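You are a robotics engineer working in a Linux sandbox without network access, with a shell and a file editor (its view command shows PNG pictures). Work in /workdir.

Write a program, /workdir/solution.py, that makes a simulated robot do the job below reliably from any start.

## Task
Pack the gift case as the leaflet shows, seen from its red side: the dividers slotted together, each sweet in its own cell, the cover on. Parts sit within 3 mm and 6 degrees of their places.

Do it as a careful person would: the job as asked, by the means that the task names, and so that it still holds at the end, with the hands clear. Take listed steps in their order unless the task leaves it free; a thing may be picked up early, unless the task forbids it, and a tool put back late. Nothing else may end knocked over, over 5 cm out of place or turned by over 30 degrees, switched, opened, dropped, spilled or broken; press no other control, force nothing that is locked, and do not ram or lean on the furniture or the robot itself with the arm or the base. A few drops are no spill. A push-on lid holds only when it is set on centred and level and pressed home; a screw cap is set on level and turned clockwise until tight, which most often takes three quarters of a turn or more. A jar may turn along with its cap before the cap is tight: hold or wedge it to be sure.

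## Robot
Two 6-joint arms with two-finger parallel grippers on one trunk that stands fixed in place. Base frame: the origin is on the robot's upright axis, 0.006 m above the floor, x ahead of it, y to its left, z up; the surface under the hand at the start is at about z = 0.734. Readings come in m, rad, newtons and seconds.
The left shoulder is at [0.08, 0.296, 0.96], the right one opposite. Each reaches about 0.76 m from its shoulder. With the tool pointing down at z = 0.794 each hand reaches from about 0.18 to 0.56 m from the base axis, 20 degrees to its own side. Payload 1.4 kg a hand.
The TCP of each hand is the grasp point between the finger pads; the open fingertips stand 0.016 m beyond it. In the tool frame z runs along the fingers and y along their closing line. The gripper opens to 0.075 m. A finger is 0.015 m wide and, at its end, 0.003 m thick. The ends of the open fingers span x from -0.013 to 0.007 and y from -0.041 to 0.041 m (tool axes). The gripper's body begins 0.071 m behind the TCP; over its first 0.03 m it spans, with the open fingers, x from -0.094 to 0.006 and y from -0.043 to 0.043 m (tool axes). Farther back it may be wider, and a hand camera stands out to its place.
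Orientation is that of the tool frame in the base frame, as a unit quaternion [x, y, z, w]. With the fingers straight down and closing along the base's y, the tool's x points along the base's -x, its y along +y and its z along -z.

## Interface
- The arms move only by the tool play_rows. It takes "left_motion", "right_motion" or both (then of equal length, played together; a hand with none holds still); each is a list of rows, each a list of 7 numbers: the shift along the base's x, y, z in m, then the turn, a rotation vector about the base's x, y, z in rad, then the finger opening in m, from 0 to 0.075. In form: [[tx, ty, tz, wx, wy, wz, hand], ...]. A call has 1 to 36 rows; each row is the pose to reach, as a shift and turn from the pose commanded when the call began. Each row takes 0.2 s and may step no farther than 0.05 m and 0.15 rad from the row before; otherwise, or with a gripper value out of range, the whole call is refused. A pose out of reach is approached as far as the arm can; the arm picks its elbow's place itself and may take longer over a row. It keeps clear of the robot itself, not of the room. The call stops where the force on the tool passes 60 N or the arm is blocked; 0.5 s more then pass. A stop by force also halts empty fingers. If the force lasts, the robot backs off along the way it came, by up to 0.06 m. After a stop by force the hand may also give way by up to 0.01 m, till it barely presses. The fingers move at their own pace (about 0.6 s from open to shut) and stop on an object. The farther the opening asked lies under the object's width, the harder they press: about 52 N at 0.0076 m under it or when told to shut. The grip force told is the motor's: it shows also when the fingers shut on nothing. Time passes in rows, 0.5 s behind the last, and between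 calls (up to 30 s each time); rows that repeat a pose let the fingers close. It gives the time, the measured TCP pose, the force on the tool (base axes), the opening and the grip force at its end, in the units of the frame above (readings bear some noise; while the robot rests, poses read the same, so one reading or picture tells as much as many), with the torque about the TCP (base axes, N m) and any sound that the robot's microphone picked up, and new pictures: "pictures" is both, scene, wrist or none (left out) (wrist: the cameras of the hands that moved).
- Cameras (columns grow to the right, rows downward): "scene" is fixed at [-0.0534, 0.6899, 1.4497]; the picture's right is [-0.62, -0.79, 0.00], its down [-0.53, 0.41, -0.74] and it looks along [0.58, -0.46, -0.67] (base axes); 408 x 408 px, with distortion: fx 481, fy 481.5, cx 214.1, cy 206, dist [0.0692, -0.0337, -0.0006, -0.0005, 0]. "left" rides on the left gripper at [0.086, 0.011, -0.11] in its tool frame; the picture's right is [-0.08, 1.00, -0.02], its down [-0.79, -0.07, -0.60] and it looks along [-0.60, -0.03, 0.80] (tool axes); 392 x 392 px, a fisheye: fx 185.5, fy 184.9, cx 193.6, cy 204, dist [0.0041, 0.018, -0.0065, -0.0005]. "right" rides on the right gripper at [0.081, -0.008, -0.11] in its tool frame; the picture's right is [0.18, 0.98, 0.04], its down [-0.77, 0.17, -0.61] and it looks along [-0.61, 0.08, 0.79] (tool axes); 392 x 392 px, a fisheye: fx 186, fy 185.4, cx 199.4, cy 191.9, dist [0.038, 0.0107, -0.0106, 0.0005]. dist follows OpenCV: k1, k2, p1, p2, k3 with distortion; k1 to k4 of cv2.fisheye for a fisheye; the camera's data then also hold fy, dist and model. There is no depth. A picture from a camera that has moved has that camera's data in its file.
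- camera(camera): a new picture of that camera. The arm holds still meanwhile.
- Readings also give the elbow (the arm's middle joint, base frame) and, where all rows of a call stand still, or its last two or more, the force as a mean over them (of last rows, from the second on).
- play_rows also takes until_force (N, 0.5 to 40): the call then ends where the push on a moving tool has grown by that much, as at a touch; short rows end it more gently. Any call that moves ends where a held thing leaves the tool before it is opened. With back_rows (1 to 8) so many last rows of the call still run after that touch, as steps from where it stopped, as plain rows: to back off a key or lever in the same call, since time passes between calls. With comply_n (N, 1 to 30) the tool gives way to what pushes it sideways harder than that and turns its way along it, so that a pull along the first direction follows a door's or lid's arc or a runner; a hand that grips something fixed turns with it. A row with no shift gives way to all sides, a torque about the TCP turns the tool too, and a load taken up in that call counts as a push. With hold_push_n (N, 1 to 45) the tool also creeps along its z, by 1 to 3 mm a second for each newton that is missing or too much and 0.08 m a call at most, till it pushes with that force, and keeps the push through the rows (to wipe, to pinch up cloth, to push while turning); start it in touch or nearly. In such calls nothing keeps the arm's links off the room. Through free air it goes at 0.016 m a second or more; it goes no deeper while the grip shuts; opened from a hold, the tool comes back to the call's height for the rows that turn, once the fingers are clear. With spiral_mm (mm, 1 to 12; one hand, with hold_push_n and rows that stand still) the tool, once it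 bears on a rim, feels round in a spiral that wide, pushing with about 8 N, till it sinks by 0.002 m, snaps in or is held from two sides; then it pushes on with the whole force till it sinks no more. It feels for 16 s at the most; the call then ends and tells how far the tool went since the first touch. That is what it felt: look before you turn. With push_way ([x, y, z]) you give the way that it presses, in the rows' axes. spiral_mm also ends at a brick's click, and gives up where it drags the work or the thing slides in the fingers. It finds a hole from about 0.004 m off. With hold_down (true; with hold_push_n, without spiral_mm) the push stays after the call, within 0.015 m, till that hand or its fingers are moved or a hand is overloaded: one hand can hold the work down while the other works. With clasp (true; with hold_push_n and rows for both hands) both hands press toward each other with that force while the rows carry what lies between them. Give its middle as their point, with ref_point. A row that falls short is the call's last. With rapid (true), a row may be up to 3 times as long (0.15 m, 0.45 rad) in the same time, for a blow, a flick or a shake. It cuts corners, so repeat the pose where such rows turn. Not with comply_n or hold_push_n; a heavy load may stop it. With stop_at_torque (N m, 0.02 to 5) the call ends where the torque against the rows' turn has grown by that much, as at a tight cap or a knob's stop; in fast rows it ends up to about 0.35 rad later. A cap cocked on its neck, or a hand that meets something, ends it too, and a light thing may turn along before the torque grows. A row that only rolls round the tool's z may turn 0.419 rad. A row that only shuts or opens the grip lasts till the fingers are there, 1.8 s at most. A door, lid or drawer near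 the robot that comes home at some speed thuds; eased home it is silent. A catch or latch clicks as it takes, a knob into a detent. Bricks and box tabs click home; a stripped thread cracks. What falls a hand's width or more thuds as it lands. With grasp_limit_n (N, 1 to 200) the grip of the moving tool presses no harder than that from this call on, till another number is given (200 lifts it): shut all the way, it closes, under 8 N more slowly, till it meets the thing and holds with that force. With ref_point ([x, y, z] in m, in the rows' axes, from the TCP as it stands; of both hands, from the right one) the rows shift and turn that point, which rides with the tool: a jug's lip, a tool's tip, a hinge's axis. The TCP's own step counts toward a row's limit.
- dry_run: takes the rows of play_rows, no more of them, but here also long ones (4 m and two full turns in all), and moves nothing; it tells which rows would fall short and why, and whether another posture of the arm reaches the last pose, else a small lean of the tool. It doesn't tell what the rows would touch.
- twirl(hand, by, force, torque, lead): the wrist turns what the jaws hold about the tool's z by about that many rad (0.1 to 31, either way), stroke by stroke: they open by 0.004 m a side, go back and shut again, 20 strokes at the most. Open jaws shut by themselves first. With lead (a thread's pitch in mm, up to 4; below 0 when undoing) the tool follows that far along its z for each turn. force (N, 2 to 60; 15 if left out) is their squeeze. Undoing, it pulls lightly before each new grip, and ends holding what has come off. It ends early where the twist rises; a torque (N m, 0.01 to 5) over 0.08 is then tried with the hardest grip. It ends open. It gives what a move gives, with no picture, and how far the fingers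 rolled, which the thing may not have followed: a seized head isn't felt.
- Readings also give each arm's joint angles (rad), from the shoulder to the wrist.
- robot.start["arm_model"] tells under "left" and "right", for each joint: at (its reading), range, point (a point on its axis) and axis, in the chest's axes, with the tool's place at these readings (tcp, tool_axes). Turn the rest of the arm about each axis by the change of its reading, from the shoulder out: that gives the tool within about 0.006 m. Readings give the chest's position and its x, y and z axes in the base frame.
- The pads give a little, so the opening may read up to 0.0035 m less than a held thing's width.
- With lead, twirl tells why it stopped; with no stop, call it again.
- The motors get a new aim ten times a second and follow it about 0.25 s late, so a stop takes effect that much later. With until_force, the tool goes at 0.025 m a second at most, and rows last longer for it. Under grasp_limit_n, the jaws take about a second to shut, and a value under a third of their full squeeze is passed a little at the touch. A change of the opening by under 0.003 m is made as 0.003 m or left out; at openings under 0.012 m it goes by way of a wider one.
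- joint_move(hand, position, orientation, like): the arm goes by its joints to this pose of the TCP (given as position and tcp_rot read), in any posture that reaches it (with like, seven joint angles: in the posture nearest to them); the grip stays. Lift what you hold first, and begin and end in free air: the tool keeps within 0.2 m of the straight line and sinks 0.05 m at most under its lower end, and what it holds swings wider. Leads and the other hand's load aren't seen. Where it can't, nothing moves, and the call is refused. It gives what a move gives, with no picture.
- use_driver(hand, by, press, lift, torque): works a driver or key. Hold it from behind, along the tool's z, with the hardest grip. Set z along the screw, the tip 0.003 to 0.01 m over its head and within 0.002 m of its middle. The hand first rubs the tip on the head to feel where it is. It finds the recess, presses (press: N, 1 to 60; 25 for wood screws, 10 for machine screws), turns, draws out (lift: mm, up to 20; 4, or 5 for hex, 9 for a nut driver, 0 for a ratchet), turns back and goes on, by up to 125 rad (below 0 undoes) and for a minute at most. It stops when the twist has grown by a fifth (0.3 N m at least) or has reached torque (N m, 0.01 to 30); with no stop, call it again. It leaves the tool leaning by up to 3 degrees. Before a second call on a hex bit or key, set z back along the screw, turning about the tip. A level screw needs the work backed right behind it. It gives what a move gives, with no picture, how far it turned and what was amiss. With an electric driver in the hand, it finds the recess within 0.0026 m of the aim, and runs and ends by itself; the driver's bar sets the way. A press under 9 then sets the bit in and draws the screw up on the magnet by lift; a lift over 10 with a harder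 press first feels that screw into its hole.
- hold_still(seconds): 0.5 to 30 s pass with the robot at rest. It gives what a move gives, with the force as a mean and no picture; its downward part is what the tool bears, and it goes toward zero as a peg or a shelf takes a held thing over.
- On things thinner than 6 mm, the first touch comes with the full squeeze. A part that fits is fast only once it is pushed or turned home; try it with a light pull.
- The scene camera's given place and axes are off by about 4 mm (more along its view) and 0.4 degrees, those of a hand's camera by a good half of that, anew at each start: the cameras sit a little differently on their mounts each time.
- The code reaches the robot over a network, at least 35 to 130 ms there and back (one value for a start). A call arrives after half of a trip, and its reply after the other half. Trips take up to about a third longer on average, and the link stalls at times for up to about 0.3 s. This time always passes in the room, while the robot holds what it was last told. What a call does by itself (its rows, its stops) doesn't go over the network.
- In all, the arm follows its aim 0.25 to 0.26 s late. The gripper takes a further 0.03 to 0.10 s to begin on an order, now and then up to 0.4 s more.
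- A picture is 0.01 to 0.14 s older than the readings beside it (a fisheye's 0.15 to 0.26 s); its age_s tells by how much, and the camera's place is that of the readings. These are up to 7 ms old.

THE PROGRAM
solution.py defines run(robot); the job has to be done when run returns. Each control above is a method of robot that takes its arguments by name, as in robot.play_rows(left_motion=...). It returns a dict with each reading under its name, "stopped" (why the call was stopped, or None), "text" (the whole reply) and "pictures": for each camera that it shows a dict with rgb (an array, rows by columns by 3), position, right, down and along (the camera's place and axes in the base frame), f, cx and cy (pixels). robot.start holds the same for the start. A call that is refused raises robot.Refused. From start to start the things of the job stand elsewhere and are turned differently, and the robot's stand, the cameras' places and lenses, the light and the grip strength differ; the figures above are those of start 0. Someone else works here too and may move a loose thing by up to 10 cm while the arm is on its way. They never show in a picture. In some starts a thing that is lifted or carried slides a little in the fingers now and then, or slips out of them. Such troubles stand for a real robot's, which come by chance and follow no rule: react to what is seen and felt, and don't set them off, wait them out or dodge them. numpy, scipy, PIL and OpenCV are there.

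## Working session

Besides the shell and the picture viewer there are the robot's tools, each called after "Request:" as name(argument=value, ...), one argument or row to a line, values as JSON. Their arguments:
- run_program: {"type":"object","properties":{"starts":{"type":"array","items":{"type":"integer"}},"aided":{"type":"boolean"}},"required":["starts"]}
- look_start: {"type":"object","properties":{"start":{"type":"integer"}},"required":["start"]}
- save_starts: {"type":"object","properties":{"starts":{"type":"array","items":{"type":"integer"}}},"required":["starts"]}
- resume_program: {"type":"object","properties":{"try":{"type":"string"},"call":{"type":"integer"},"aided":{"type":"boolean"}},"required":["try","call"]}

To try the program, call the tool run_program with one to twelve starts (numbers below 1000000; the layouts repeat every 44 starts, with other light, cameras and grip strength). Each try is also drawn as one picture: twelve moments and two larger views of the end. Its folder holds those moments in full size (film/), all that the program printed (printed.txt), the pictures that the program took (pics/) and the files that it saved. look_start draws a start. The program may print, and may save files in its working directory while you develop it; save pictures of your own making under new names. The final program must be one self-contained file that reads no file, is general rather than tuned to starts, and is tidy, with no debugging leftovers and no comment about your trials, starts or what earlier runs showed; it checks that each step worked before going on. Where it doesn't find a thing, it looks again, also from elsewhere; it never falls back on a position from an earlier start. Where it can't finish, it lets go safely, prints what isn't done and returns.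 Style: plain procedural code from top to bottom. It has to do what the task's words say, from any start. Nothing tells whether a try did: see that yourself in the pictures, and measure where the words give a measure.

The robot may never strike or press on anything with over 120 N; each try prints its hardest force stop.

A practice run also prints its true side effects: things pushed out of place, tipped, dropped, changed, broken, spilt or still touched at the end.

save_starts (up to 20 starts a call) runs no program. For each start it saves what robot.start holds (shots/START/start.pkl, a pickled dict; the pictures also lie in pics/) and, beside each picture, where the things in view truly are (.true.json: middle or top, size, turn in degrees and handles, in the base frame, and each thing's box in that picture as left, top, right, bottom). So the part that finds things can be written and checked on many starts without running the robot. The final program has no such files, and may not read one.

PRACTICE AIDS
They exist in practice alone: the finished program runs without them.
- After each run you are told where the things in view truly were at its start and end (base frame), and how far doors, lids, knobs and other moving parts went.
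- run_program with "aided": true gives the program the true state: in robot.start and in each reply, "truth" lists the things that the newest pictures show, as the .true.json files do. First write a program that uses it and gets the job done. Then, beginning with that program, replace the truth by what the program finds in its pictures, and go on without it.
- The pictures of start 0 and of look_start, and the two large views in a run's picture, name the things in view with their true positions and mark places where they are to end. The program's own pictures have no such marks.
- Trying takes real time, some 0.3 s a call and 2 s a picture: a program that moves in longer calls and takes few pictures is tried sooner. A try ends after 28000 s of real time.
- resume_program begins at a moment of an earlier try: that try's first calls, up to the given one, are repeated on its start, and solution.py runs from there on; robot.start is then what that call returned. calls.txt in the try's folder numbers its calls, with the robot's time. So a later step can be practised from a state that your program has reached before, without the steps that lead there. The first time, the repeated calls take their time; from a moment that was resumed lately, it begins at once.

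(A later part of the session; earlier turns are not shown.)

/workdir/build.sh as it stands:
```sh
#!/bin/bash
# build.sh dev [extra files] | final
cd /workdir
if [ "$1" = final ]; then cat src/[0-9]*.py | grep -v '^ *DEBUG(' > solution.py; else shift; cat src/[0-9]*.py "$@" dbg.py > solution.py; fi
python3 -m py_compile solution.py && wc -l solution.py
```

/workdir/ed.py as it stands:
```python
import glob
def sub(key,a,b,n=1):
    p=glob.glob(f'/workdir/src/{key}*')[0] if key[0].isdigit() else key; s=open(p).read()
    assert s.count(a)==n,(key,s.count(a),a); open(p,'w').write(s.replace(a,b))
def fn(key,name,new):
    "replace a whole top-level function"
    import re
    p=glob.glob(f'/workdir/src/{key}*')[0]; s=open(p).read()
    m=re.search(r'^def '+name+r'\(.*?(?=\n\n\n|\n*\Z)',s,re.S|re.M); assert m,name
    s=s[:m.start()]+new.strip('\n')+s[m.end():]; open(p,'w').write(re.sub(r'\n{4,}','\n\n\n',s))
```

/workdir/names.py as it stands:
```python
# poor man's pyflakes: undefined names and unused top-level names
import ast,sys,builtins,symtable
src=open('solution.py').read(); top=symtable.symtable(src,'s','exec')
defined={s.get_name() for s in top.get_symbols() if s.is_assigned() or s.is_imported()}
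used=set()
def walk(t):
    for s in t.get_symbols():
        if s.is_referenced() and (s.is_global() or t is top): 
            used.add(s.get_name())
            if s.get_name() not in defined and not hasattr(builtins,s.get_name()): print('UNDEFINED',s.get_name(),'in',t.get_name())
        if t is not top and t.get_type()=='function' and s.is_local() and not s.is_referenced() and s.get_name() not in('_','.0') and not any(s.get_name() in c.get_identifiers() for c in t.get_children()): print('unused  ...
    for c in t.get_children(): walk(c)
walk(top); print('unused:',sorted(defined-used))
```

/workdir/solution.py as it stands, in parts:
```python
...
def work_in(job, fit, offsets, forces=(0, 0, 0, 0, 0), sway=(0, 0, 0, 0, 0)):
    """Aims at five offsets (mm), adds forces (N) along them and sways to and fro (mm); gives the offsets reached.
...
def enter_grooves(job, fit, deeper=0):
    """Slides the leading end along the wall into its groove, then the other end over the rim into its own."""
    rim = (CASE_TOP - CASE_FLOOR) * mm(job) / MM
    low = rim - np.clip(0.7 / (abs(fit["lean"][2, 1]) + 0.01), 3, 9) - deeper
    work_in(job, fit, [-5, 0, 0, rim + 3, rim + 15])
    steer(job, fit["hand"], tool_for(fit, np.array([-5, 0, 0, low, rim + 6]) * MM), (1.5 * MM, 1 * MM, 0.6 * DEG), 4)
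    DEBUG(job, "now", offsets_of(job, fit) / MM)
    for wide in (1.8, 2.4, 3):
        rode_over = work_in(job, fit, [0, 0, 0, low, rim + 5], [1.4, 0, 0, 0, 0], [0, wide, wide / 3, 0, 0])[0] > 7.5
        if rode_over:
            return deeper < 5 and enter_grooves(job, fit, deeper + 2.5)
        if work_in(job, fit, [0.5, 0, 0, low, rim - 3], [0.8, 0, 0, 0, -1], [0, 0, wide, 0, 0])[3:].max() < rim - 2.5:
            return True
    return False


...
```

```bash
cd /workdir && cat src/00_head.py src/85_cover.py src/90_run.py
```

```text
import cv2
import numpy as np
from scipy.linalg import block_diag
from scipy.optimize import linear_sum_assignment
from scipy.spatial import ConvexHull
from scipy.spatial.transform import Rotation

# ---------------------------------------------------------------- the cover

def cover_hold(job, pitch):
    return shift(z=(COVER_TOP - 5) * mm(job)) @ pointing(0, pitch) @ shift(z=8 * MM - FINGERTIP)


def plan_cover(job, source, hands=HANDS):
    """The best way to carry the cover by its knob: its cost, the hand, the tool's pose on the cover, and its seat."""
    pitch, yaw, quarter = np.meshgrid(np.arange(10, 57, 2) * DEG, np.arange(0, 360, 5) * DEG, np.arange(4) * np.pi / 2, indexing="ij")
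    hold, seat = spin("z", yaw) @ cover_hold(job, pitch), shift(z=COVER_SEAT) @ spin("z", quarter)
    plans = []
    for hand in hands:
        cost = ((pitch / DEG - 22) / 15) ** 2
        for tools in (source @ hold, on(job, "case", seat) @ hold):
            joints, room = joints_at(job, hand, tools)
            room = np.minimum(room, joints_at(job, hand, shift(z=0.05) @ tools)[1])
            twist = abs(joints[..., 4] - np.pi / 2) + 0.3 * abs(joints[..., 5])
            cost = cost + twist + 200 * np.maximum(0.03 - room, 0) + 1000 * (room < 0.004)
        best = np.unravel_index(cost.argmin(), cost.shape)
        plans.append((cost[best], hand, hold[best], seat[best]))
    return min(plans, key=lambda plan: plan[0])


def sight_cover(job, view, model):
    """Fits the cover's seal, which shows best unless it is seen edge on, and then the whole cover."""
    sealed = locate(job, view, "item", make_model(cover_solids()[-1:], 1.5, ANYTHING), 0.8)
    return locate(job, view, "item", model, 0.25 if sealed else 0.45)


def spot_cover(job, hand, model):
    """Looks at the cover from two sides and makes it the item. Tells whether it was found about where it should be."""
    def view_from(swing, slant):
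        view = look_at(job, hand, job["cover"] + [0, 0, floor + 0.03], 0.195, swing, slant)
        if inside:
            locate(job, view, "case", case_model(job), 0.12)
        return view

    inside = in_case(job, job["cover"])
    floor = COVER_SEAT * mm(job) * inside
    view = view_from(0.7, 16)
    score, x, y, _ = search(job, [view], "cover", job["cover"], 0.14, floor=floor)[0]
    DEBUG(job, "cover", score, x, y)
    if score < 0.4 and not inside:
        job["cover"][:2] = search(job, look_round(job), "cover")[0, 1:3]
        return False
    if score >= 0.4:
        moved, job["cover"][:2] = np.linalg.norm(job["cover"][:2] - [x, y]), (x, y)
        if moved > 0.03:
            return False
    _, x, y, yaw = search(job, [view], "band", job["cover"], 0.012, floor=floor)[0]
    place = [*job["cover"][:2], floor, place_of(job, "case")[3]] if inside else [x, y, floor, yaw]
    suppose(job, "item", place, [5 * MM, 5 * MM, 4 * MM * inside, 2 * DEG])
    return sight_cover(job, view, model) and sight_cover(job, view_from(-0.7, 44 if inside else 16), model)


def rehearse(job, hand, tool):
    """Looks at the case from where the hand will hold the cover over it, since an arm's errors change with its posture."""
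    travel(job, hand, shift(z=0.047) @ tool, opening=0.045)
    locate(job, look(job, hand), "case", case_model(job))


def take_cover(job, hand, model, hold):
    """Grips the cover by its knob and lifts it; gives its pose in tool axes, or None."""
    def grasp(height):
        return shift(z=height) @ thing_pose(job, "item") @ hold

    travel(job, hand, grasp(0.06), opening=0.045)
    if not sight_cover(job, look(job, hand), model):
        return None
    for height in (0.025, 0.002):
        glide(job, hand, [grasp(height)], 0.005)
        sight_cover(job, look(job, hand), model)
    steer(job, hand, grasp(0), (1.2 * MM, 1.2 * MM, 0.8 * DEG))
    if not seize(job, hand, 30, 20 * mm(job), 30 * mm(job)):
        let_go(job, hand, 0.045)
        return None
    held = inverse(tool_pose(job, hand)) @ thing_pose(job, "item")
    glide(job, hand, [grasp(0.035)], 0.004)
    ease(job, hand, grasp(0.068 - place_of(job, "item")[2]))
    return held


def watch_cover(job, hand, model, held):
    """Looks at the cover in the hand and at the case through it; gives its pose in tool axes, or None if it is gone."""
    if not job[hand]["holding"]:
        return None
    view = look(job, hand)
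    fit = fit_held(job, view, model, held, leeway(1.2 * MM, 1 * DEG, [0, 0, COVER_TOP * MM]))
    locate(job, view, "case", case_model(job), 0.15)
    return fit["pose"] if fit["share"] > 0.3 else held


def seat_cover(job, hand, held, seat):
    """Lowers the cover onto the rim, rocks it and urges it toward the middle until it slips over, and presses it home."""
    fit = {"hand": hand, "half": CASE_OUTER * mm(job), "lean": np.eye(4), "seat": on(job, "case", seat), "held": held, "trim": 0.0, "play": np.inf}
    rim, push = (CASE_TOP - COVER_SEAT) * mm(job) / MM, np.array([0, 0, 0, -1.0, -1.0])
    steer(job, hand, tool_for(fit, np.array([0, 0, 0, rim + 5, rim + 5]) * MM), (0.8 * MM, 3 * MM, 0.5 * DEG))
    ease(job, hand, tool_for(fit, np.array([0, 0, 0, 2, 2]) * MM))
    DEBUG(job, "now", offsets_of(job, fit) / MM)
    for sway in ((0, 0, 0), (0, 0, 0), (3, 0, 0), (0, 3, 3), (0, 3, -3), (4, 4, 4), (4, -4, -4), (0, 5, -5)):
        now = work_in(job, fit, [0, 0, 0, 0, 0], push, [*sway, 0, 0])
        if now[3:].mean() < 2.5:
            return work_in(job, fit, [0, 0, 0, 0, 0], [0, 0, 0, -5, -5])[3:].mean() < 1.5
        push[:3] -= now[:3] * [0.12, 0.06, 0.06]
    return False


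def lay_cover(job, hand, model, held, seat):
    """Carries the cover to the case and seats it, unless it slips out on the way."""
    def over(height):
        return shift(z=height + sag) @ on(job, "case", seat) @ inverse(held)

    sag = (aimed_pose(job, hand) - tool_pose(job, hand))[2, 3]
    for attempt in range(4):
        if not job[hand]["holding"]:
            return
        if attempt == 0:
            travel(job, hand, over(0.047))
        else:
            glide(job, hand, [over(0.015)])
        job["cover"][:2] = (tool_pose(job, hand) @ held)[:2, 3]
        held = watch_cover(job, hand, model, held)
        DEBUG(job, "try")
        if held is None or attempt and seat_cover(job, hand, held, seat):
            return


def put_cover(job):
    model = make_model(cover_solids(), 4, ANYTHING)
    for tries_left in range(12, -1, -1):
        hand = plan_cover(job, shift(*job["cover"]))[1]
        if not spot_cover(job, hand, model):
            continue
        off = place_of(job, "item") - place_of(job, "case") - [0, 0, COVER_SEAT * mm(job), 0]
        DEBUG(job, "result", off * [1000, 1000, 1000, 57.3], REL(["cover"]))
        if abs(off[:3]).max() < 2.5 * MM and abs(wrap(off[3], np.pi / 2)) < 2 * DEG:
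            return
        cost, _, hold, seat = plan_cover(job, thing_pose(job, "item"), [hand])
        DEBUG(job, "plan", hand, cost, SIX(hold))
        if cost >= 1000 or not tries_left:
            continue
        if not in_case(job, job["cover"]):
            rehearse(job, hand, on(job, "case", seat) @ hold)
        held = take_cover(job, hand, model, hold)
        if held is not None:
            lay_cover(job, hand, model, held, seat)
            slacken(job, hand)
            let_go(job, hand, 0.045)
    raise Trouble("the cover could not be found, reached or seated")


# ---------------------------------------------------------------- the job

def pack_row(job, row):
    """Fills a row, beginning at the end away from the loose sweets."""
    tray = np.mean([sweet["point"] for sweet in job["sweets"]], 0)
    for column in sorted(range(3), key=lambda column: -np.linalg.norm(cell_point(job, (row, column)) - tray)):
        pack_sweet(job, (row, column), 1.2 * MM)


def check_packing(job):
    """Looks once more at all that later steps may have disturbed, and sets it right."""
    for number, (material, _) in enumerate(DIVIDER_SEATS):
        if material == GOLD:
            pack_divider(job, number)
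    for cell in np.ndindex(3, 3):
        pack_sweet(job, cell, 1.7 * MM)


def set_down(job, hand):
    """Lowers whatever a hand still holds until it touches, and lets go."""
    if job[hand]["holding"]:
        drop = tool_pose(job, hand)[2, 3] - job["state"][SLOT["table"]] - 0.025
        glide(job, hand, [shift(z=-drop) @ tool_pose(job, hand)], 0.004, until_force=5)
        let_go(job, hand, job[hand]["width"] + 0.012)


def run(robot):
    job = begin(robot)
    steps = [("finding the parts", survey, ())]
    steps += [(f"{'green' if seat[0] == GREEN else 'gold'} divider", pack_divider, (number,)) for number, seat in enumerate(DIVIDER_SEATS)]
    steps += [(f"{name} row of sweets", pack_row, (row,)) for row, name in ((2, "back"), (1, "middle"), (0, "front"))]
    steps += [("last check of the packing", check_packing, ()), ("cover", put_cover, ())]
    for done, (_, step, arguments) in enumerate(steps):
        DEBUG(job, "STEP", _)
        try:
            step(job, *arguments)
        except (Trouble, robot.Refused) as trouble:
            print(f"Stopped: {trouble}. Not done: {', '.join(name for name, _, _ in steps[done:])}.")
            break
    for hand in HANDS:
        set_down(job, hand)
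        park(job, hand)
    DEBUG(job, "END", REL([""]))
```

```bash
cd /workdir && ls runs/058_start134; grep -v "  mv\|  fit" runs/058_start134/dbg.txt | sed -n 1,70p | cut -c1-200
```

```text
calls.txt
dbg.txt
film
film.png
log.pkl
mov.pkl
pics
printed.txt
solution.py
[0] STEP finding the parts
[14] mount 1 [ 0.28 -0.77 -3.66  0.01 -0.   -0.  ]
[14] mount 1 [ 0.47 -0.01 -2.78  0.   -0.01 -0.05]
[14] find case 0.9053 0.604 0 0.08727
[29] red [4. 0. 0. 0.]
[31] card 0.7287 [12 13 10 13 14 11 10 11 12]
[31] sweet 10 0.9115 [ 0.   42.62]
[31] sweet 10 0.8502 [ 31.   -52.31]
[31] sweet 11 0.9071 [56.18 44.56]
[31] sweet 11 0.8216 [127.87 -73.62]
[31] sweet 12 0.9506 [ 69.75 -89.12]
[31] sweet 12 1.003 [ -15.5  -116.24]
[31] sweet 13 0.9523 [75.56  0.  ]
[31] sweet 13 0.891 [-31.   -32.94]
[31] sweet 14 0.8931 [-73.62  -5.81]
[31] STEP green divider
[31] plan right 19.25 [  57.78    0.     25.6    -0.   -160.01   -0.  ] [  0.   0. 180.  13.]
[33] find rack 0.7989 0.5536 -0.2674 0.1745
[33] slots {0: 4, 1: 4, 2: 5, 3: 5}
[33] plan right 19.2 [  57.7     0.     25.57   -0.   -160.01   -0.  ] [  0.   0. 180.  13.]
[50] try
[51] now [-5.    0.    0.   23.64 35.64] [0 0 0 0 0] 0 [-6.25  0.48  0.41 24.34 35.24]
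[55] now [-3.79  0.78  0.87 18.12 26.75]
[56]   off [ 0.    0.    0.   17.64 25.64] [0.  1.8 0.6 0.  0. ] 0 [ 5.99  1.25  3.3  19.89 26.37]
[57]   off [ 0.    0.    0.   17.64 25.64] [0.  1.8 0.6 0.  0. ] -0.1366 [ 6.15  1.41  2.95 19.79 25.94]
[58]   off [ 0.    0.    0.   17.64 25.64] [0.  1.8 0.6 0.  0. ] -0.2673 [ 6.85  1.24  2.51 19.27 25.53]
[59] now [ 0.    0.    0.   17.64 25.64] [0.  1.8 0.6 0.  0. ] -0.3798 [ 7.02  0.42  1.74 19.73 25.77]
[60] now [ 0.5   0.    0.   17.64 17.64] [0.  0.  1.8 0.  0. ] -0.3798 [ 7.67  0.16  0.97 19.57 16.09]
[61] now [ 0.    0.    0.   17.64 25.64] [0.  2.4 0.8 0.  0. ] -0.3798 [ 5.05 -2.13 -1.4  19.65 24.41]
[62] now [ 0.5   0.    0.   17.64 17.64] [0.  0.  2.4 0.  0. ] -0.3798 [ 7.2  -1.25 -2.2  19.57 17.28]
[63]   off [ 0.    0.    0.   17.64 25.64] [0. 3. 1. 0. 0.] -0.3798 [ 5.61 -2.86 -2.15 19.28 23.81]
[64] now [ 0.    0.    0.   17.64 25.64] [0. 3. 1. 0. 0.] -0.2295 [ 6.42 -1.6  -0.02 19.66 25.22]
[65] now [ 0.5   0.    0.   17.64 17.64] [0 0 3 0 0] -0.2295 [ 7.8   0.34  0.8  19.57 17.  ]
[65] result False [('green', [25, -9, 36], 12)]
[67] try
[68]   off [-5.    0.    0.   23.64 35.64] [0 0 0 0 0] 0 [-8.77 -1.17 -2.57 23.27 33.45]
[69]   off [-5.    0.    0.   23.64 35.64] [0 0 0 0 0] 0.112 [-6.39  2.27  1.88 26.49 37.04]
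[70] now [-5.    0.    0.   23.64 35.64] [0 0 0 0 0] -0.01245 [-5.45 -1.17 -1.33 20.87 31.46]
[74] now [-3.78 -1.09 -1.03 13.61 22.5 ]
[75] now [ 0.    0.    0.   17.64 25.64] [0.  1.8 0.6 0.  0. ] -0.01245 [ 5.05  0.5   2.83 19.77 25.46]
[76]   off [ 0.5   0.    0.   17.64 17.64] [0.  0.  1.8 0.  0. ] -0.01245 [ 8.82  3.07  4.38 20.31 16.86]
[77]   off [ 0.5   0.    0.   17.64 17.64] [0.  0.  1.8 0.  0. ] -0.236 [ 7.64  2.44  3.44 19.86 16.34]
[78]   off [ 0.5   0.    0.   17.64 17.64] [0.  0.  1.8 0.  0. ] -0.4127 [ 7.61  1.9   2.46 19.57 15.93]
[79] now [ 0.5   0.    0.   17.64 17.64] [0.  0.  1.8 0.  0. ] -0.5435 [ 7.38  1.18  1.26 19.81 15.97]
[80]   off [ 0.    0.    0.   17.64 25.64] [0.  2.4 0.8 0.  0. ] -0.5435 [ 6.13 -4.4  -4.13 19.47 24.37]
[81]   off [ 0.    0.    0.   17.64 25.64] [0.  2.4 0.8 0.  0. ] -0.2876 [ 6.18 -2.66 -1.48 19.62 24.85]
[82] now [ 0.    0.    0.   17.64 25.64] [0.  2.4 0.8 0.  0. ] -0.1634 [ 6.2  -1.31  0.25 19.61 25.31]
[83] now [ 0.5   0.    0.   17.64 17.64] [0.  0.  2.4 0.  0. ] -0.1634 [ 7.09  0.39  1.73 19.76 17.7 ]
[84] now [ 0.    0.    0.   17.64 25.64] [0. 3. 1. 0. 0.] -0.1634 [ 6.48 -0.78  1.18 19.73 24.61]
[85] now [ 0.5   0.    0.   17.64 17.64] [0 0 3 0 0] -0.1634 [10.02  0.93  2.23 19.61 16.64]
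[85] result False [('green', [28, -9, 36], 12)]
[87] try
[88]   off [-5.    0.    0.   23.64 35.64] [0 0 0 0 0] 0 [-8.2  -1.67 -2.75 22.23 33.25]
[89] now [-5.    0.    0.   23.64 35.64] [0 0 0 0 0] 0.1327 [-5.44  1.48  1.91 24.89 36.45]
[93] now [-2.99 -0.94 -0.75 14.58 22.44]
[94]   off [ 0.    0.    0.   17.64 25.64] [0.  1.8 0.6 0.  0. ] 0.1327 [ 6.61  3.9   6.42 20.11 25.74]
[95]   off [ 0.    0.    0.   17.64 25.64] [0.  1.8 0.6 0.  0. ] -0.1768 [ 6.96  2.29  4.71 19.96 25.28]
[96]   off [ 0.    0.    0.   17.64 25.64] [0.  1.8 0.6 0.  0. ] -0.387 [ 7.02  2.17  3.9  20.19 25.2 ]
[97]   off [ 0.    0.    0.   17.64 25.64] [0.  1.8 0.6 0.  0. ] -0.5691 [ 7.25  1.1   2.62 20.11 25.07]
[98] now [ 0.    0.    0.   17.64 25.64] [0.  1.8 0.6 0.  0. ] -0.6804 [ 6.9  -0.39  0.83 19.64 24.95]
[99]   off [ 0.5   0.    0.   17.64 17.64] [0.  0.  1.8 0.  0. ] -0.6804 [ 7.58 -1.69 -3.03 19.12 16.09]
[100] now [ 0.5   0.    0.   17.64 17.64] [0.  0.  1.8 0.  0. ] -0.5387 [ 7.33 -1.31 -1.14 19.83 16.98]
[101]   off [ 0.    0.    0.   17.64 25.64] [0.  2.4 0.8 0.  0. ] -0.5387 [ 4.43 -2.72 -2.74 19.79 24.94]
[102] now [ 0.    0.    0.   17.64 25.64] [0.  2.4 0.8 0.  0. ] -0.3749 [ 5.68 -1.55 -0.89 20.33 26.07]
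[103] now [ 0.5   0.    0.   17.64 17.64] [0.  0.  2.4 0.  0. ] -0.3749 [ 7.26 -1.41 -1.98 19.88 17.63]
[104]   off [ 0.    0.    0.   17.64 25.64] [0. 3. 1. 0. 0.] -0.3749 [ 5.37 -3.22 -2.28 19.3  24.34]
[105] now [ 0.    0.    0.   17.64 25.64] [0. 3. 1. 0. 0.] -0.2098 [ 6.58 -1.28  0.07 19.74 24.69]
[106] now [ 0.5   0.    0.   17.64 17.64] [0 0 3 0 0] -0.2098 [ 8.14  0.25  1.29 19.78 17.03]
[106] result False [('green', [27, -8, 36], 12)]
[108] try
```

```bash
cd /workdir && cat > t62.py <<'E'
import glob,re,numpy as np
rows=[]
for f in sorted(glob.glob('runs/05[2-8]_*/dbg.txt')):
    L=[l for l in open(f) if '  mv' not in l and '  fit' not in l]
    cur=[];rim=None
    for l in L:
        if '] try' in l: cur=[]
        m=re.match(r'\[(\d+)\] now \[(.*?)\] \[(.*?)\] (\S+) \[(.*?)\]',l)
        if m:
            o=np.array(m[2].split(),float); s=np.array(m[3].split(),float); n=np.array(m[5].split(),float)
            if s[1]>0 and abs(s[2]-s[1]/3)<0.02: cur.append([o[4]-5,n[0],n[3],o[3],None])
            elif s[1]==0 and s[2]>0 and cur and o[0]==0.5: cur[-1][4]=bool(n[3:].max()<cur[-1][0]-2.5); rows.append((f[5:-8],m[1],*cur[-1]))
for r in rows:
    if r[3]>3.5 and r[4]-r[2]>-2.5: print(r[0],r[1],'along %.1f z-rim %.1f low %.1f'%(r[3],r[4]-r[2],r[5]-r[2]),r[6])
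print(len(rows),sum(r[6] for r in rows))
E
python3 t62.py | tail -50
```

```text
058_start134 60 along 7.0 z-rim -0.9 low -3.0 False
058_start134 62 along 5.0 z-rim -1.0 low -3.0 False
058_start134 65 along 6.4 z-rim -1.0 low -3.0 False
058_start134 79 along 5.0 z-rim -0.9 low -3.0 False
058_start134 83 along 6.2 z-rim -1.0 low -3.0 False
058_start134 85 along 6.5 z-rim -0.9 low -3.0 False
058_start134 100 along 6.9 z-rim -1.0 low -3.0 False
058_start134 103 along 5.7 z-rim -0.3 low -3.0 False
058_start134 106 along 6.6 z-rim -0.9 low -3.0 False
058_start134 120 along 6.5 z-rim -1.5 low -3.0 False
058_start134 123 along 5.7 z-rim -0.7 low -3.0 False
058_start134 125 along 6.9 z-rim -1.6 low -3.0 False
058_start134 136 along 6.7 z-rim -1.4 low -3.0 False
058_start134 139 along 5.7 z-rim -1.2 low -3.0 False
058_start134 141 along 5.8 z-rim -1.1 low -3.0 False
95 76
```

```bash
cd /workdir && cat > e.py <<'E'
from ed import *
sub('70','''        rode_over = work_in(job, fit, [0, 0, 0, low, rim + 5], [1.4, 0, 0, 0, 0], [0, wide, wide / 3, 0, 0])[0] > 7.5
        if rode_over:''','''        along, _, _, height, _ = work_in(job, fit, [0, 0, 0, low, rim + 5], [1.4, 0, 0, 0, 0], [0, wide, wide / 3, 0, 0])
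        rode_over = along > (4 if height > rim - 2 else 7.5)
        if rode_over:''')
E
PYTHONPATH=. python3 e.py && ./build.sh final && python3 names.py | grep -v "unused local"; grep -n "DEBUG\|SIX\|REL(\|NEAR" solution.py; sed -n 1,520p solution.py
```

```text
1887 solution.py
unused: ['run']
110:def sample(image, uv, method=cv2.INTER_LINEAR):
import cv2
import numpy as np
from scipy.linalg import block_diag
from scipy.optimize import linear_sum_assignment
from scipy.spatial import ConvexHull
from scipy.spatial.transform import Rotation

# ---------------------------------------------------------------- rigid motions

MM = 0.001
DEG = np.pi / 180


def turn(v):
    return Rotation.from_rotvec(np.reshape(v, (-1, 3))).as_matrix().reshape(np.shape(v) + (3,))


def turn_vector(R):
    return Rotation.from_matrix(R.reshape(-1, 3, 3)).as_rotvec().reshape(R.shape[:-1])


def pose(R=np.eye(3), p=(0, 0, 0)):
    R, p = np.asarray(R), np.asarray(p)
    T = np.zeros(np.broadcast_shapes(R.shape[:-2], p.shape[:-1]) + (4, 4))
    T[..., :3, :3], T[..., :3, 3], T[..., 3, 3] = R, p, 1
    return T


def shift(x=0.0, y=0.0, z=0.0):
    return pose(p=np.stack(np.broadcast_arrays(x, y, z), -1))


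def spin(axis, angle):
    """The turn about the x, y or z axis; angle may be an array."""
    i, j = {"x": (1, 2), "y": (2, 0), "z": (0, 1)}[axis]
    T = np.tile(np.eye(4), np.shape(angle) + (1, 1))
    T[..., i, i] = T[..., j, j] = np.cos(angle)
    T[..., j, i] = np.sin(angle)
    T[..., i, j] = -np.sin(angle)
    return T


def inverse(T):
    R = np.swapaxes(T[..., :3, :3], -1, -2)
    return pose(R, -(R @ T[..., :3, 3:])[..., 0])


def carry(T, X):
    return np.asarray(X) @ T[:3, :3].T + T[:3, 3]


def from_six(x):
    return pose(turn(x[..., 3:6]), x[..., :3])


def to_six(T):
    return np.concatenate([T[..., :3, 3], turn_vector(T[..., :3, :3])], -1)


def unit(v):
    return v / (np.linalg.norm(v, axis=-1, keepdims=True) + 1e-12)


def wrap(angle, period=2 * np.pi):
    return (angle + period / 2) % period - period / 2


def pointing(yaw, pitch=0.0, lean=0.0):
    """The tool pointing down, its camera facing yaw, its fingers swung ahead by pitch and to the left by lean."""
    return spin("z", yaw) @ spin("x", lean) @ spin("y", np.pi - np.asarray(pitch))


# ---------------------------------------------------------------- cameras

def project(picture, X):
    k = picture["dist"]
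    x, y, z = X[..., 0], X[..., 1], X[..., 2]
    if picture["model"] == "fisheye":
        r = np.hypot(x, y) + 1e-12
        t = np.arctan2(r, z)
        t2 = np.minimum(t * t, 2.2)
        s = t * (1 + t2 * (k[0] + t2 * (k[1] + t2 * (k[2] + t2 * k[3])))) / r
        a, b = x * s, y * s
    else:
        x, y = x / np.maximum(z, MM), y / np.maximum(z, MM)
        r2 = np.minimum(x * x + y * y, 1)
        s = 1 + r2 * (k[0] + r2 * (k[1] + r2 * k[4]))
        a = x * s + 2 * k[2] * x * y + k[3] * (r2 + 2 * x * x)
        b = y * s + k[2] * (r2 + 2 * y * y) + 2 * k[3] * x * y
    return np.stack([picture["f"] * a + picture["cx"], picture["fy"] * b + picture["cy"]], -1)


def rays(picture, uv):
    """Unit directions, in the camera's axes, of the pixels of a hand's fisheye."""
    uv, k = np.asarray(uv, float), picture["dist"]
    a = (uv[..., 0] - picture["cx"]) / picture["f"]
    b = (uv[..., 1] - picture["cy"]) / picture["fy"]
    t = d = np.hypot(a, b) + 1e-12
    for _ in range(10):
        t2 = np.minimum(t * t, 2.2)
        t = d / (1 + t2 * (k[0] + t2 * (k[1] + t2 * (k[2] + t2 * k[3]))))
    return np.stack([a / d * np.sin(t), b / d * np.sin(t), np.cos(t)], -1)


def camera_pose(picture):
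    U, _, V = np.linalg.svd(np.c_[picture["right"], picture["down"], picture["along"]])
    return pose(U @ V, picture["position"])


def sample(image, uv, method=cv2.INTER_LINEAR):
    if uv.size == 0:
        return np.zeros(uv.shape[:-1] + image.shape[2:], image.dtype)
    grid = np.clip(uv, -9, 9999).reshape(len(uv), -1, 2).astype(np.float32)
    layers = image.reshape(image.shape[:2] + (-1,))
    values = [cv2.remap(layers[..., k], grid, None, method) for k in range(layers.shape[2])]
    return np.stack(values, -1).reshape(uv.shape[:-1] + image.shape[2:])


# ---------------------------------------------------------------- arm kinematics

# The wrist has to stay this far ahead to clear the robot's body.
BODY_FRONT = 0.228


def arm_links(start, hand):
    """Link lengths and joint limits, taken from the arm model."""
    model = start["arm_model"][hand]
    point, axis = np.array(model["point"]), np.array(model["axis"])
    tool = np.array(model["tool_axes"])
    wrist = point[5] + axis[5] * ((point[4] - point[5]) @ axis[5])
    upper, fore = point[3] - point[1], point[4] - point[3]
    limits = np.delete(np.array(model["range"]), 2, 0)
    crank = model["at"][3] - np.arccos(unit(upper) @ unit(fore))
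    limits[2, 0] = crank + 0.1
    return {
        "side": 1 if hand == "right" else -1,
        "root": np.r_[point[0, :2], start["chest position"][2] + point[1, 2]],
        "offset": np.linalg.norm((point[1] - point[0])[:2]),
        "upper": np.linalg.norm(upper),
        "fore": np.linalg.norm(fore),
        "crank": crank,
        "wrist": np.linalg.norm(wrist - point[4]),
        "tcp": tool @ (np.array(model["tcp"]) - wrist) * [1, 0, 1],
        "low": limits[:, 0],
        "high": limits[:, 1],
    }


def tool_at(links, q):
    """Tool pose for joint angles (arrays of them too)."""
    q1, q2, q3, q4, q5, q6 = np.moveaxis(q, -1, 0)
    side = links["side"]
    angles = np.stack([q2, q2 + q3 - links["crank"], q2 + q3 + q4], -1)
    lengths = [links["upper"], links["fore"], links["wrist"]]
    return (shift(*links["root"]) @ spin("z", side * q1)
            @ shift(links["offset"] + np.sin(angles) @ lengths, 0, np.cos(angles) @ lengths)
            @ spin("y", angles[..., 2]) @ spin("x", side * (q5 - np.pi / 2)) @ spin("z", side * q6)
            @ shift(*links["tcp"]))


def joints_for(links, T):
    """Joint angles for tool poses, and the room (in m; 0.2 m to a radian) that is left to the nearest limit."""
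    side = links["side"]
    wrist = T[..., :3, 3] - T[..., :3, :3] @ links["tcp"] - links["root"]
    azimuth = np.arctan2(wrist[..., 1], wrist[..., 0])
    R = spin("z", -azimuth) @ T
    pitch = np.arctan2(R[..., 0, 2], R[..., 2, 2]) % (2 * np.pi)
    q5 = np.pi / 2 - side * np.arcsin(np.clip(R[..., 1, 2], -1, 1))
    q6 = side * np.arctan2(R[..., 1, 0], R[..., 1, 1])
    out = np.hypot(wrist[..., 0], wrist[..., 1]) - links["offset"] - links["wrist"] * np.sin(pitch)
    up = wrist[..., 2] - links["wrist"] * np.cos(pitch)
    a, b, span = links["upper"], links["fore"], np.hypot(out, up)
    bend = np.arccos(np.clip((span ** 2 - a * a - b * b) / (2 * a * b), -1, 1))
    q2 = np.arctan2(out, up) - np.arctan2(b * np.sin(bend), a + b * np.cos(bend))
    q3 = bend + links["crank"]
    q = np.stack([side * azimuth, q2, q3, pitch - q2 - q3, q5, q6], -1)
    room = 0.2 * np.minimum(q - links["low"], links["high"] - q).min(-1)
    return q, np.min([room, a + b - span, T[..., 0, 3] - 0.2 * T[..., 0, 2] - BODY_FRONT], 0)


# ---------------------------------------------------------------- shapes of the parts (mm, at size 1)

TABLE, WOOD, LINING, RED, GREEN, GOLD, RACK, FINGER, ANYTHING, OTHER = range(10)
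BEEHIVE, PUNCH, JAM, RUM, MARZIPAN, BISCUIT, SEAL, BAND, CUP, CLUTTER = range(10, 20)

# Looks of each material against the table (see looks_of): on level faces, on upright faces, and how much they vary.
MATERIALS = np.array([[[0.04, -0.06, -0.3], [0.04, -0.06, -0.3], [0.08, 0.14, 0.9]],
                      [[0.18, -0.28, 0.05], [0.26, -0.5, -0.65], [0.1, 0.22, 0.3]],
                      [[0.05, -0.08, 0.0], [0.05, -0.08, 0.0], [0.07, 0.11, 0.3]],
                      [[1.0, -0.2, -0.9], [1.1, -0.3, -1.4], [0.45, 0.35, 0.3]],
                      [[-0.6, -0.28, -0.7], [-0.6, -0.45, -1.5], [0.4, 0.35, 0.3]],
                      [[0.2, -1.0, -0.1], [0.3, -1.5, -1.1], [0.15, 0.6, 0.3]],
                      [[0.27, -0.4, -0.2], [0.35, -0.6, -0.9], [0.16, 0.35, 0.3]],
                      [[0.0, 0.0, -1.0], [0.0, 0.0, -1.0], [0.3, 0.3, 0.3]],
                      [[0.08, -0.15, 0.0], [0.08, -0.15, 0.0], [0.22, 0.3, 0.7]],
                      [[0.0, 0.0, 0.0], [0.0, 0.0, 0.0], [9, 9, 9]],
                      [[0.37, -0.85, -0.4], [0.37, -0.85, -0.4], [0.27, 1.0, 0.35]],
                      [[0.53, 0.27, 0.1], [0.53, 0.27, 0.1], [0.42, 0.5, 0.45]],
                      [[1.6, 0.3, -0.95], [1.6, 0.3, -0.95], [0.6, 0.5, 0.35]],
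                      [[0.37, -0.4, -1.3], [0.37, -0.4, -1.3], [0.32, 0.75, 0.3]],
                      [[-0.22, -0.55, -0.1], [-0.22, -0.55, -0.1], [0.25, 0.7, 0.45]],
                      [[0.08, -0.12, 0.3], [0.08, -0.12, 0.3], [0.2, 0.2, 0.3]],
                      [[0.17, -1.2, -0.65], [0.17, -1.2, -0.65], [0.1, 0.6, 0.3]],
                      [[0.13, -0.6, -0.2], [0.13, -0.6, -0.2], [0.12, 0.5, 0.5]],
                      [[0.2, -0.3, -0.5], [0.2, -0.3, -0.5], [1.1, 1.1, 1.1]],
                      [[0.0, -0.3, -0.5], [0.0, -0.3, -0.5], [1.1, 1.1, 1.1]]])

CASE_INNER, CASE_OUTER, CASE_FLOOR, CASE_STEP, CASE_TOP = 82.9, 92.0, 5.8, 18.3, 27.1
CELL = 56.2
DIVIDER_LENGTH = {GREEN: 169.5, GOLD: 164.0, OTHER: 176.0}
DIVIDER_HEIGHT, DIVIDER_THICKNESS, NOTCH = 20.2, 3.0, 4.0
DIVIDER_SEATS = [(GREEN, shift(CELL / 2, 0, CASE_FLOOR) @ spin("z", np.pi / 2)),
                 (GREEN, shift(-CELL / 2, 0, CASE_FLOOR) @ spin("z", np.pi / 2)),
                 (GOLD, shift(0, CELL / 2, CASE_FLOOR)), (GOLD, shift(0, -CELL / 2, CASE_FLOOR))]
TRAY_FLOOR, SWEET_RADIUS, SWEET_HEIGHT = 4.0, 17.9, 30.0
COVER_PLATE, COVER_TOP, KNOB, COVER_SEAT = 27.0, 47.5, 12.8, 19.2
RACK_SIZE, RACK_SLOTS, RACK_SEAT = (112.5, 201.0, 12.0), (-45.2, -15.1, 15.1, 45.2), 6.0
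FINGERTIP = 16 * MM


def box(x, y, z):
    return np.array([[a, b, c] for a in x for b in y for c in z], float)


def lathe(profile, sides=16):
    """Corners of the round solid with this profile of radii and heights."""
    angles = np.arange(sides) * 2 * np.pi / sides
    return np.array([[r * np.cos(a), r * np.sin(a), z] for r, z in profile for a in angles])


def make_model(solids, spacing=4.0, around=TABLE):
    """Bounding planes and edge points of convex solids, each given as its corners and its material."""
    planes, points, tangents = [], [], []
    for corners, material in solids:
        sides = np.unique(ConvexHull(corners).equations.round(5), axis=0)
        planes.append(sides * [1, 1, 1, MM])
        touches = (np.abs(corners @ sides[:, :3].T + sides[:, 3]) < 0.01).astype(int)
        for i, j in zip(*np.nonzero(np.triu(touches @ touches.T >= 2, 1))):
            edge = corners[j] - corners[i]
            count = int(np.linalg.norm(edge) / spacing) + 1 if material not in (ANYTHING, OTHER, CLUTTER) else 0
            points.append(corners[i] + (np.arange(count)[:, None] + 0.5) / max(count, 1) * edge)
            tangents.append(np.tile(unit(edge), (count, 1)))
    most = max(map(len, planes))
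    points, first = np.unique(np.concatenate(points).round(3), axis=0, return_index=True)
    return {"planes": np.array([np.resize(p, (most, 4)) for p in planes]),
            "materials": np.array([material for _, material in solids]), "around": around,
            "points": points * MM, "tangents": np.concatenate(tangents)[first]}


def placed(solids, T):
    """The solids moved by a pose whose shift is in mm."""
    return [(carry(T, corners), material) for corners, material in solids]


def mitred_walls(profile, materials):
    wall = np.array([[-r, s * r, z] for r, z in profile for s in (1, -1)], float)
    return [(carry(spin("z", k * np.pi / 2), wall), material) for k, material in enumerate(materials)]


def case_solids():
    """The case and the corner blocks that hold it: the origin is on the table, x points away from the red side."""
    rim = [(CASE_INNER, 3), (CASE_INNER, CASE_TOP), (86.6, CASE_TOP), (88, 25.1), (88, 3)]
    step = [(r, z) for r in (88, CASE_OUTER) for z in (CASE_FLOOR, CASE_STEP)]
    foot = [(r, z) for r in (88, CASE_OUTER) for z in (0, CASE_FLOOR)]
    solids = mitred_walls(rim, [WOOD] * 4) + mitred_walls(step, [RED] + [WOOD] * 3) + mitred_walls(foot, [WOOD] * 4)
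    solids.append((box((-CASE_INNER, CASE_INNER), (-CASE_INNER, CASE_INNER), (0, CASE_FLOOR)), LINING))
    block = [(box((64, 106), (92, 106), (0, 10)), OTHER), (box((92, 106), (64, 106), (0, 10)), OTHER)]
    return solids + [solid for k in range(4) for solid in placed(block, spin("z", k * np.pi / 2))]


def divider_solids(material):
    """A divider along x, its origin in the middle of its lower edge; green is notched above, gold below."""
    end, half, thick = DIVIDER_LENGTH[material] / 2, DIVIDER_HEIGHT / 2, (-DIVIDER_THICKNESS / 2, DIVIDER_THICKNESS / 2)
    whole, notched = ((0, half), (half, 2 * half)) if material == GREEN else ((half, 2 * half), (0, half))
    near, far = (CELL - NOTCH) / 2, (CELL + NOTCH) / 2
    pieces = [box(x, thick, notched) for x in ((-end, -far), (-near, near), (far, end))]
    return [(corners, material) for corners in pieces + [box((-end, end), thick, whole)]]


def slot_pose(slot):
    return shift(RACK_SLOTS[slot], 0, RACK_SEAT) @ spin("z", np.pi / 2)


def rack_solids():
    x, y, z = RACK_SIZE
    return [(box((-x / 2, x / 2), (-y / 2, y / 2), (0, z)), RACK)]


def sweet_solids(kind):
    """The part of a sweet that tells its kind, and its cup or base."""
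    arc = np.radians([-25, 0, 20, 40, 60, 80])
    parts = {BEEHIVE: [([(17.8, 0.8), (17.5, 5.9), (15.6, 12.9), (11.8, 20.9), (7, 26.9), (3.5, 30)], BEEHIVE)],
             PUNCH: [([(15.6, 10), (15.6, 22.4), (14.1, 23.9)], PUNCH), ([(14.8, 0), (16.8, 11)], CUP)],
             JAM: [([(9.15, 15), (9.15, 21.5)], JAM), ([(17.05, 10.2), (17.05, 13)], JAM),
                   ([(16.2, 0), (17, 3), (17, 18.45), (15.95, 21.45)], CUP)],
             RUM: [(zip(13.6 * np.cos(arc), 14.8 + 14.3 * np.sin(arc)), RUM), ([(15, 0), (17.05, 13.8)], CUP)],
             MARZIPAN: [(zip(16.3 * np.cos(arc), 14.5 + 15.4 * np.sin(arc)), MARZIPAN), ([(15, 0), (17.9, 11.3)], CUP)]}[kind]
    return [(lathe(profile), material) for profile, material in parts]


def cover_solids():
    """All that shows of the clear cover is the gold seal on its knob, and from outside the gold band round its top."""
    band = [(r, z) for r in (91.5, 92.1) for z in (COVER_PLATE - 6, COVER_PLATE + 0.05)]
    body, seal = box((-91.5, 91.5), (-91.5, 91.5), (0, COVER_PLATE)), lathe([(KNOB, COVER_TOP - 3), (KNOB, COVER_TOP)], 24)
    return mitred_walls(band, [BAND] * 4) + [(body, ANYTHING), (seal, SEAL)]


def fingertip_solids(opening):
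    """The ends of both fingers in tool axes; the opening is in mm."""
    tip = np.r_[box((6, -4.4), (0, 2.65), [15]), box((6, -30), (0, 7.5), [-12])] + [0, opening / 2, 0]
    return [(tip * [1, s, 1], FINGER) for s in (1, -1)] + [(box((-40, 7), (-50, 50), (-14, -11.5)), OTHER)]


def hand_solids(opening):
    """Corners of the fingers and the gripper's body in tool axes (m)."""
    tip = [[6, 0, 16], [6, 3, 16], [-7, 0, 16], [-7, 3, 16]]
    waist = [[6, 1.5, -15], [6, 8, -15], [-36, 1.5, -15], [-36, 8, -15]]
    root = [[6, 4, -69], [6, 24, -49], [6, 24, -69], [-60, 3, -39], [-60, 18, -39], [-60, 4, -69], [-60, 24, -69]]
    finger = [np.array(tip + waist), np.array(waist + root), box((-95, -60), (4, 24), (-69, -48))]
    solids = [(part * MM + [0, opening / 2, 0]) * [1, s, 1] for part in finger for s in (1, -1)]
    return solids + [box((-95, 6), (-50, 50), (-90, -63)) * MM, box((-75, -14), (-33, 33), (-190, -90)) * MM]


# ---------------------------------------------------------------- fitting shapes to the edges in a picture

def prepare(picture, mount=None, opening=0.075):
    """Adds hue, brightness and a mask of the pixels that neither the lens rim nor the hand takes up."""
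    view = dict(picture, image=picture["rgb"].astype(np.float32))
    height, width = view["image"].shape[:2]
    hidden = np.zeros((height, width), np.uint8)
    hidden[[0, -1]] = hidden[:, [0, -1]] = 1
    if mount is not None:
        v, u = np.mgrid[:height, :width]
        hidden[np.hypot(u - view["cx"], v - view["cy"]) > LENS_RIM * view["f"]] = 1
        for corners in hand_solids(opening):
            paint(hidden, view, carry(inverse(mount), corners))
    view["free"] = (cv2.dilate(hidden, cv2.getStructuringElement(cv2.MORPH_ELLIPSE, (7, 7))) == 0).astype(np.float32)
    looks = looks_of(cv2.GaussianBlur(view["image"], (0, 0), 0.7))
    plain = looks[(view["free"] > 0) & (looks[..., 2] > 3.7) & (looks[..., 2] < 5.45) & (np.abs(looks[..., :2]).max(2) < 0.45)]
    grey = np.median(plain, 0) if len(plain) else np.array([0, 0, 4.8])
    for reach in (0.12, 0.07, 0.05):
        near = plain[np.linalg.norm((plain - grey)[:, :2], axis=1) < reach]
        grey = np.median(near, 0) if len(near) else grey
    view["looks"], view["grey"] = (looks - grey).astype(np.float32), grey
    return view


def looks_of(colour):
    """Colours as log(red / green), log(blue / green) and log brightness."""
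    return np.log(np.maximum(colour, 0) + 8) @ np.array([[1, 0, 1 / 3], [-1, -1, 1 / 3], [0, 1, 1 / 3]], np.float32)


LENS_RIM = 1.14


def paint(mask, view, corners):
    """Fills the outline of a convex solid, given by its corners in the camera's axes."""
    share = np.linspace(0, 0.5, 4)[:, None, None, None]
    points = (corners[:, None] * (1 - share) + corners[None] * share).reshape(-1, 3)
    outline = cv2.convexHull(project(view, points).astype(np.float32))
    cv2.fillConvexPoly(mask, outline.round().astype(np.int32), 1)


def cast(model, origin, directions):
    """For each ray: how far along it the model is hit, and on what (twice the material, plus 1 if upright)."""
    planes = model["planes"]
    depth = -(planes[..., :3] @ origin + planes[..., 3])
    slope = (directions @ planes[..., :3].reshape(-1, 3).T).reshape(len(directions), *depth.shape) + 1e-15
    t = depth / slope
    entering = np.where(slope < 0, t, -np.inf)
    enter, leave = entering.max(2), np.where(slope > 0, t, np.inf).min(2)
    enter = np.where((enter < leave) & (enter > 0), enter, np.inf)
    ray, which = np.arange(len(directions)), enter.argmin(1)
    hit = np.isfinite(enter[ray, which])
    upright = planes[which, entering[ray, which].argmax(1), 2] < 0.5
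    return enter[ray, which], np.where(hit, 2 * model["materials"][which] + upright, 2 * model["around"])


def visible_edges(view, model, T, apart=1.5):
    """The edge points of a model, at pose T in the camera's axes, that show, with the looks of their two sides."""
    eye = inverse(T)[:3, 3]
    X, tangents = model["points"], model["tangents"]
    keep = sample(view["free"], project(view, carry(T, X))) > 0.99
    keep[keep] = cast(model, eye, X[keep] - eye)[0] > 0.9995
    X, tangents = X[keep], tangents[keep]
    sight = X - eye
    pixel = unit(np.cross(sight, tangents)) * np.linalg.norm(sight, axis=1, keepdims=True) / view["f"]
    faces = np.array([cast(model, eye, sight + k * pixel)[1] for k in (-apart, -0.05, 0.05, apart)])
    same = (np.diff(MATERIALS[np.divmod(faces, 2)], axis=0) == 0).all(2)
    uv = project(view, carry(T, X))
    along = unit(project(view, carry(T, X + 0.1 * MM * tangents)) - uv)
    normal = along[:, ::-1] * [-1, 1]
    normal *= np.sign(((project(view, carry(T, X + pixel)) - uv) * normal).sum(1, keepdims=True))
    thin = (faces[1:3] // 2 == BAND).any(0) & (faces[[0, 3]] // 2 != BAND).all(0)
    edges = {"points": X, "normal": normal, "thin": thin, "alone": thin | same[0] & same[2], "sides": faces[[0, 3]].T}
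    return chosen(edges, ~same[1] & (faces // 2 != OTHER).all(0))


def chosen(edges, keep):
    return {key: value[keep] for key, value in edges.items()}


def profiles(image, uv, normal, offsets):
    along = normal[:, None, ::-1] * [-1, 1]
    line = uv[:, None] + offsets[:, None] * normal[:, None]
    return sum(sample(image, line + k * along, cv2.INTER_CUBIC) for k in (-1.5, -0.5, 0.5, 1.5)) / 4


def edge_candidates(view, edges, T, reach, most):
    """The colour steps (for thin edges, yellow lines) along each normal: their offsets in pixels and how well they suit."""
    uv, normal = project(view, carry(T, edges["points"])), edges["normal"]
    offsets = np.arange(-reach - 2, reach + 2.1, 0.5)
    colour = profiles(view["image"], uv, normal, offsets)
    step = np.linalg.norm(colour[:, 4:-2] - colour[:, 2:-4] + (colour[:, 5:-1] - colour[:, 1:-5]) / 2, axis=2) / 2
    seen, thin = looks_of(colour) - view["grey"], edges["thin"][:, None]
    step = np.where(thin, (seen[:, :-6, 1] + seen[:, 6:, 1]) / 2 - seen[:, 3:-3, 1], step)
    a, b, c = step[:, :-2], step[:, 1:-1], step[:, 2:]
    place = offsets[4:-4] + 0.5 * np.clip(0.5 * (a - c) / np.minimum(a - 2 * b + c, -1e-9), -1, 1)
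    strength = np.where((b >= a) & (b > c) & (b > 0), b, 0) / np.where(thin, 0.04, 2 + 0.07 * colour[:, 4:-4].mean(2))
    before, after = seen[:, 1:-7], seen[:, 7:-1]
    looks, spread = MATERIALS[np.divmod(edges["sides"], 2)], MATERIALS[edges["sides"] // 2, 2]
    change = (looks[:, 1] - looks[:, 0])[:, None]
    weight = change / np.array([0.1, 0.15, 0.3]) ** 2 * (spread.sum(1) < 1.1)[:, None]
    rise = ((after - before) * weight).sum(2) / ((change * weight).sum(2) + 0.5)
    odd = sum((((side - looks[:, None, k]) / spread[:, None, k])[..., :2] ** 2).sum(2)
              for k, side in enumerate((before, after)))
    free = sample(view["free"], uv[:, None] + place[..., None] * normal[:, None])
    merit = strength ** 2 / (1 + strength ** 2) * np.clip((thin | ~weight.any(2)) + rise / 0.5, 0, 1) / (1 + (odd / 6) ** 2) * free
    best = np.argsort(-merit, axis=1)[:, :most]
    return np.take_along_axis(place, best, 1), np.take_along_axis(merit, best, 1)


def edge_slopes(view, edges, T):
    """How far each edge moves along its normal, in pixels, per shift and turn of the model."""
    P = carry(T, edges["points"])
    uv = project(view, P)
    slope = np.stack([((project(view, P + 1e-5 * T[:3, k]) - uv) * edges["normal"]).sum(1) for k in range(3)], 1) / 1e-5
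    return np.c_[slope, np.cross(edges["points"], slope)]


def settle(x, J, place, merit, stiffness, prior, widths):
    """Draws each of many trial motions x toward the edge candidates near it; gives them with their scores."""
    outer = (J[:, :, None] * J[:, None, :]).reshape(len(J), -1)
    place, merit = place.astype(np.float32), merit.astype(np.float32)
    for width in widths:
        miss = place - (x @ J.T).astype(np.float32)[:, :, None]
        near = merit * np.exp(-0.5 * (miss / width) ** 2)
        total = near.sum(2)
        gain = EDGE_WEIGHT / (total + 0.3) / (0.5 * width) ** 2
        information = ((gain * total) @ outer).reshape(len(x), len(prior), len(prior))
        pull = (gain * (near * miss).sum(2)) @ J + (prior - x) @ stiffness
        x = x + np.linalg.solve(information + stiffness, pull[..., None])[..., 0]
    score = 4 * EDGE_WEIGHT * near.max(2).sum(1) - 0.5 * (((x - prior) @ stiffness) * (x - prior)).sum(1)
    return x, score, information, near.max(2)


EDGE_WEIGHT = 0.1


def leeway(shift_by, turn_by, about=(0, 0, 0)):
    """The weight for a pose that may be off by so much shift, and so much turn about the given point."""
    A = np.eye(6)
    A[:3, 3:] = np.cross(np.eye(3), about).T
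    A /= np.r_[np.ones(3) * shift_by, np.ones(3) * turn_by][:, None]
    return A.T @ A


def fit_pose(view, model, expected, stiffness, hint=np.eye(4)):
    """The model's pose in the camera's axes, how well it is fixed, and the share of its edges that were found."""
    random, T, reach = np.random.default_rng(0), expected @ hint, None
    for stage in range(4):
        edges = visible_edges(view, model, T)
        count = len(edges["points"])
        edges = chosen(edges, edges["alone"] if stage == 3 else random.permutation(count)[:200])
        if len(edges["points"]) < 8:
            return {"pose": T, "information": np.zeros((6, 6)), "share": 0.0}
        J, prior = edge_slopes(view, edges, T), to_six(inverse(T) @ expected)
        if stage == 0:
            reach = np.clip(np.ceil(2.5 * np.sqrt((J * np.linalg.solve(stiffness, J.T).T).sum(1).mean())), 6, 36)
        else:
            reach = (0, 10, 7, 2)[stage]
        place, merit = edge_candidates(view, edges, T, reach, 4 if stage < 3 else 2)
        x, hops = np.zeros((1, 6)), ((reach / 2, 4), (4, 3), (2.5,), ())[stage]
        for hop in hops:
            root = np.linalg.cholesky(np.linalg.inv(stiffness + 6 * J.T @ J / len(J) / hop ** 2))
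            x = np.r_[x, x[random.integers(len(x), size=60)] + random.normal(size=(60, 6)) @ root.T]
            x, score, _, _ = settle(x, J, place, merit, stiffness, prior, np.geomspace(max(hop / 2.5, 1), 0.8, 6))
            x = x[np.argsort(-score)[:3]]
        x, _, information, near = settle(x[:1], J, place, merit, stiffness, prior, [0.8] * 3 + [0.6] * 3)
        T = T @ from_six(x[0])
    return {"pose": T, "information": information[0], "share": np.mean(near[0] > 0.2), "edges": edges, "near": near[0]}


def shows_colour(view, model, T):
    """Any clutter may pass for the outline of a sweet, so the colour of its kind has to show within it too."""
    looks = sample(view["looks"], project(view, carry(T, lathe([(5, z) for z in range(12, 25, 2)]) * MM))) * [2, 1, 1]
    hue, brightness = np.split(MATERIALS[model["materials"][0], 0] * [2, 1, 1], [2])
    return (np.percentile(looks[:, :2] @ unit(hue), 85) > min(0.6 * np.linalg.norm(hue), 0.9)
            and np.percentile(looks[:, 2], 25) < brightness[0] + 0.7)


def depth_doubt(model, T):
    """The outline of a sweet is soft, so its apparent size tells little of how far away it is."""
    sight = np.r_[inverse(T)[:3, 3] - model["points"].mean(0), 0, 0, 0] * 0.025 * (model["around"] == CLUTTER)
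    return np.outer(sight, sight)


# ---------------------------------------------------------------- one Kalman filter for the arms' errors and the things' places

# Each arm has 18 entries: a shift and turn of its tool, its joints' offsets, and their passing play and flex.
# Each thing has 4: x, y, height over the table and heading. "item" is the sweet or cover that is being worked on.
HANDS = ("left", "right")
SLOT = {"left": 0, "right": 18, "size": 36, "table": 37, "case": 38, "rack": 42, "item": 46}
BACKLASH = np.array([0.125, 0, 0, 0, 0.1, 0]) * DEG
SLACK = np.array([0.08, 0.08, 0.12, 0.2, 0.12, 0.12]) * DEG
TABLE_HEIGHT = 0.734


def arm_doubt(links):
    """How the errors of an arm may be spread; over the table, the shift makes up for most of what the offsets do."""
```

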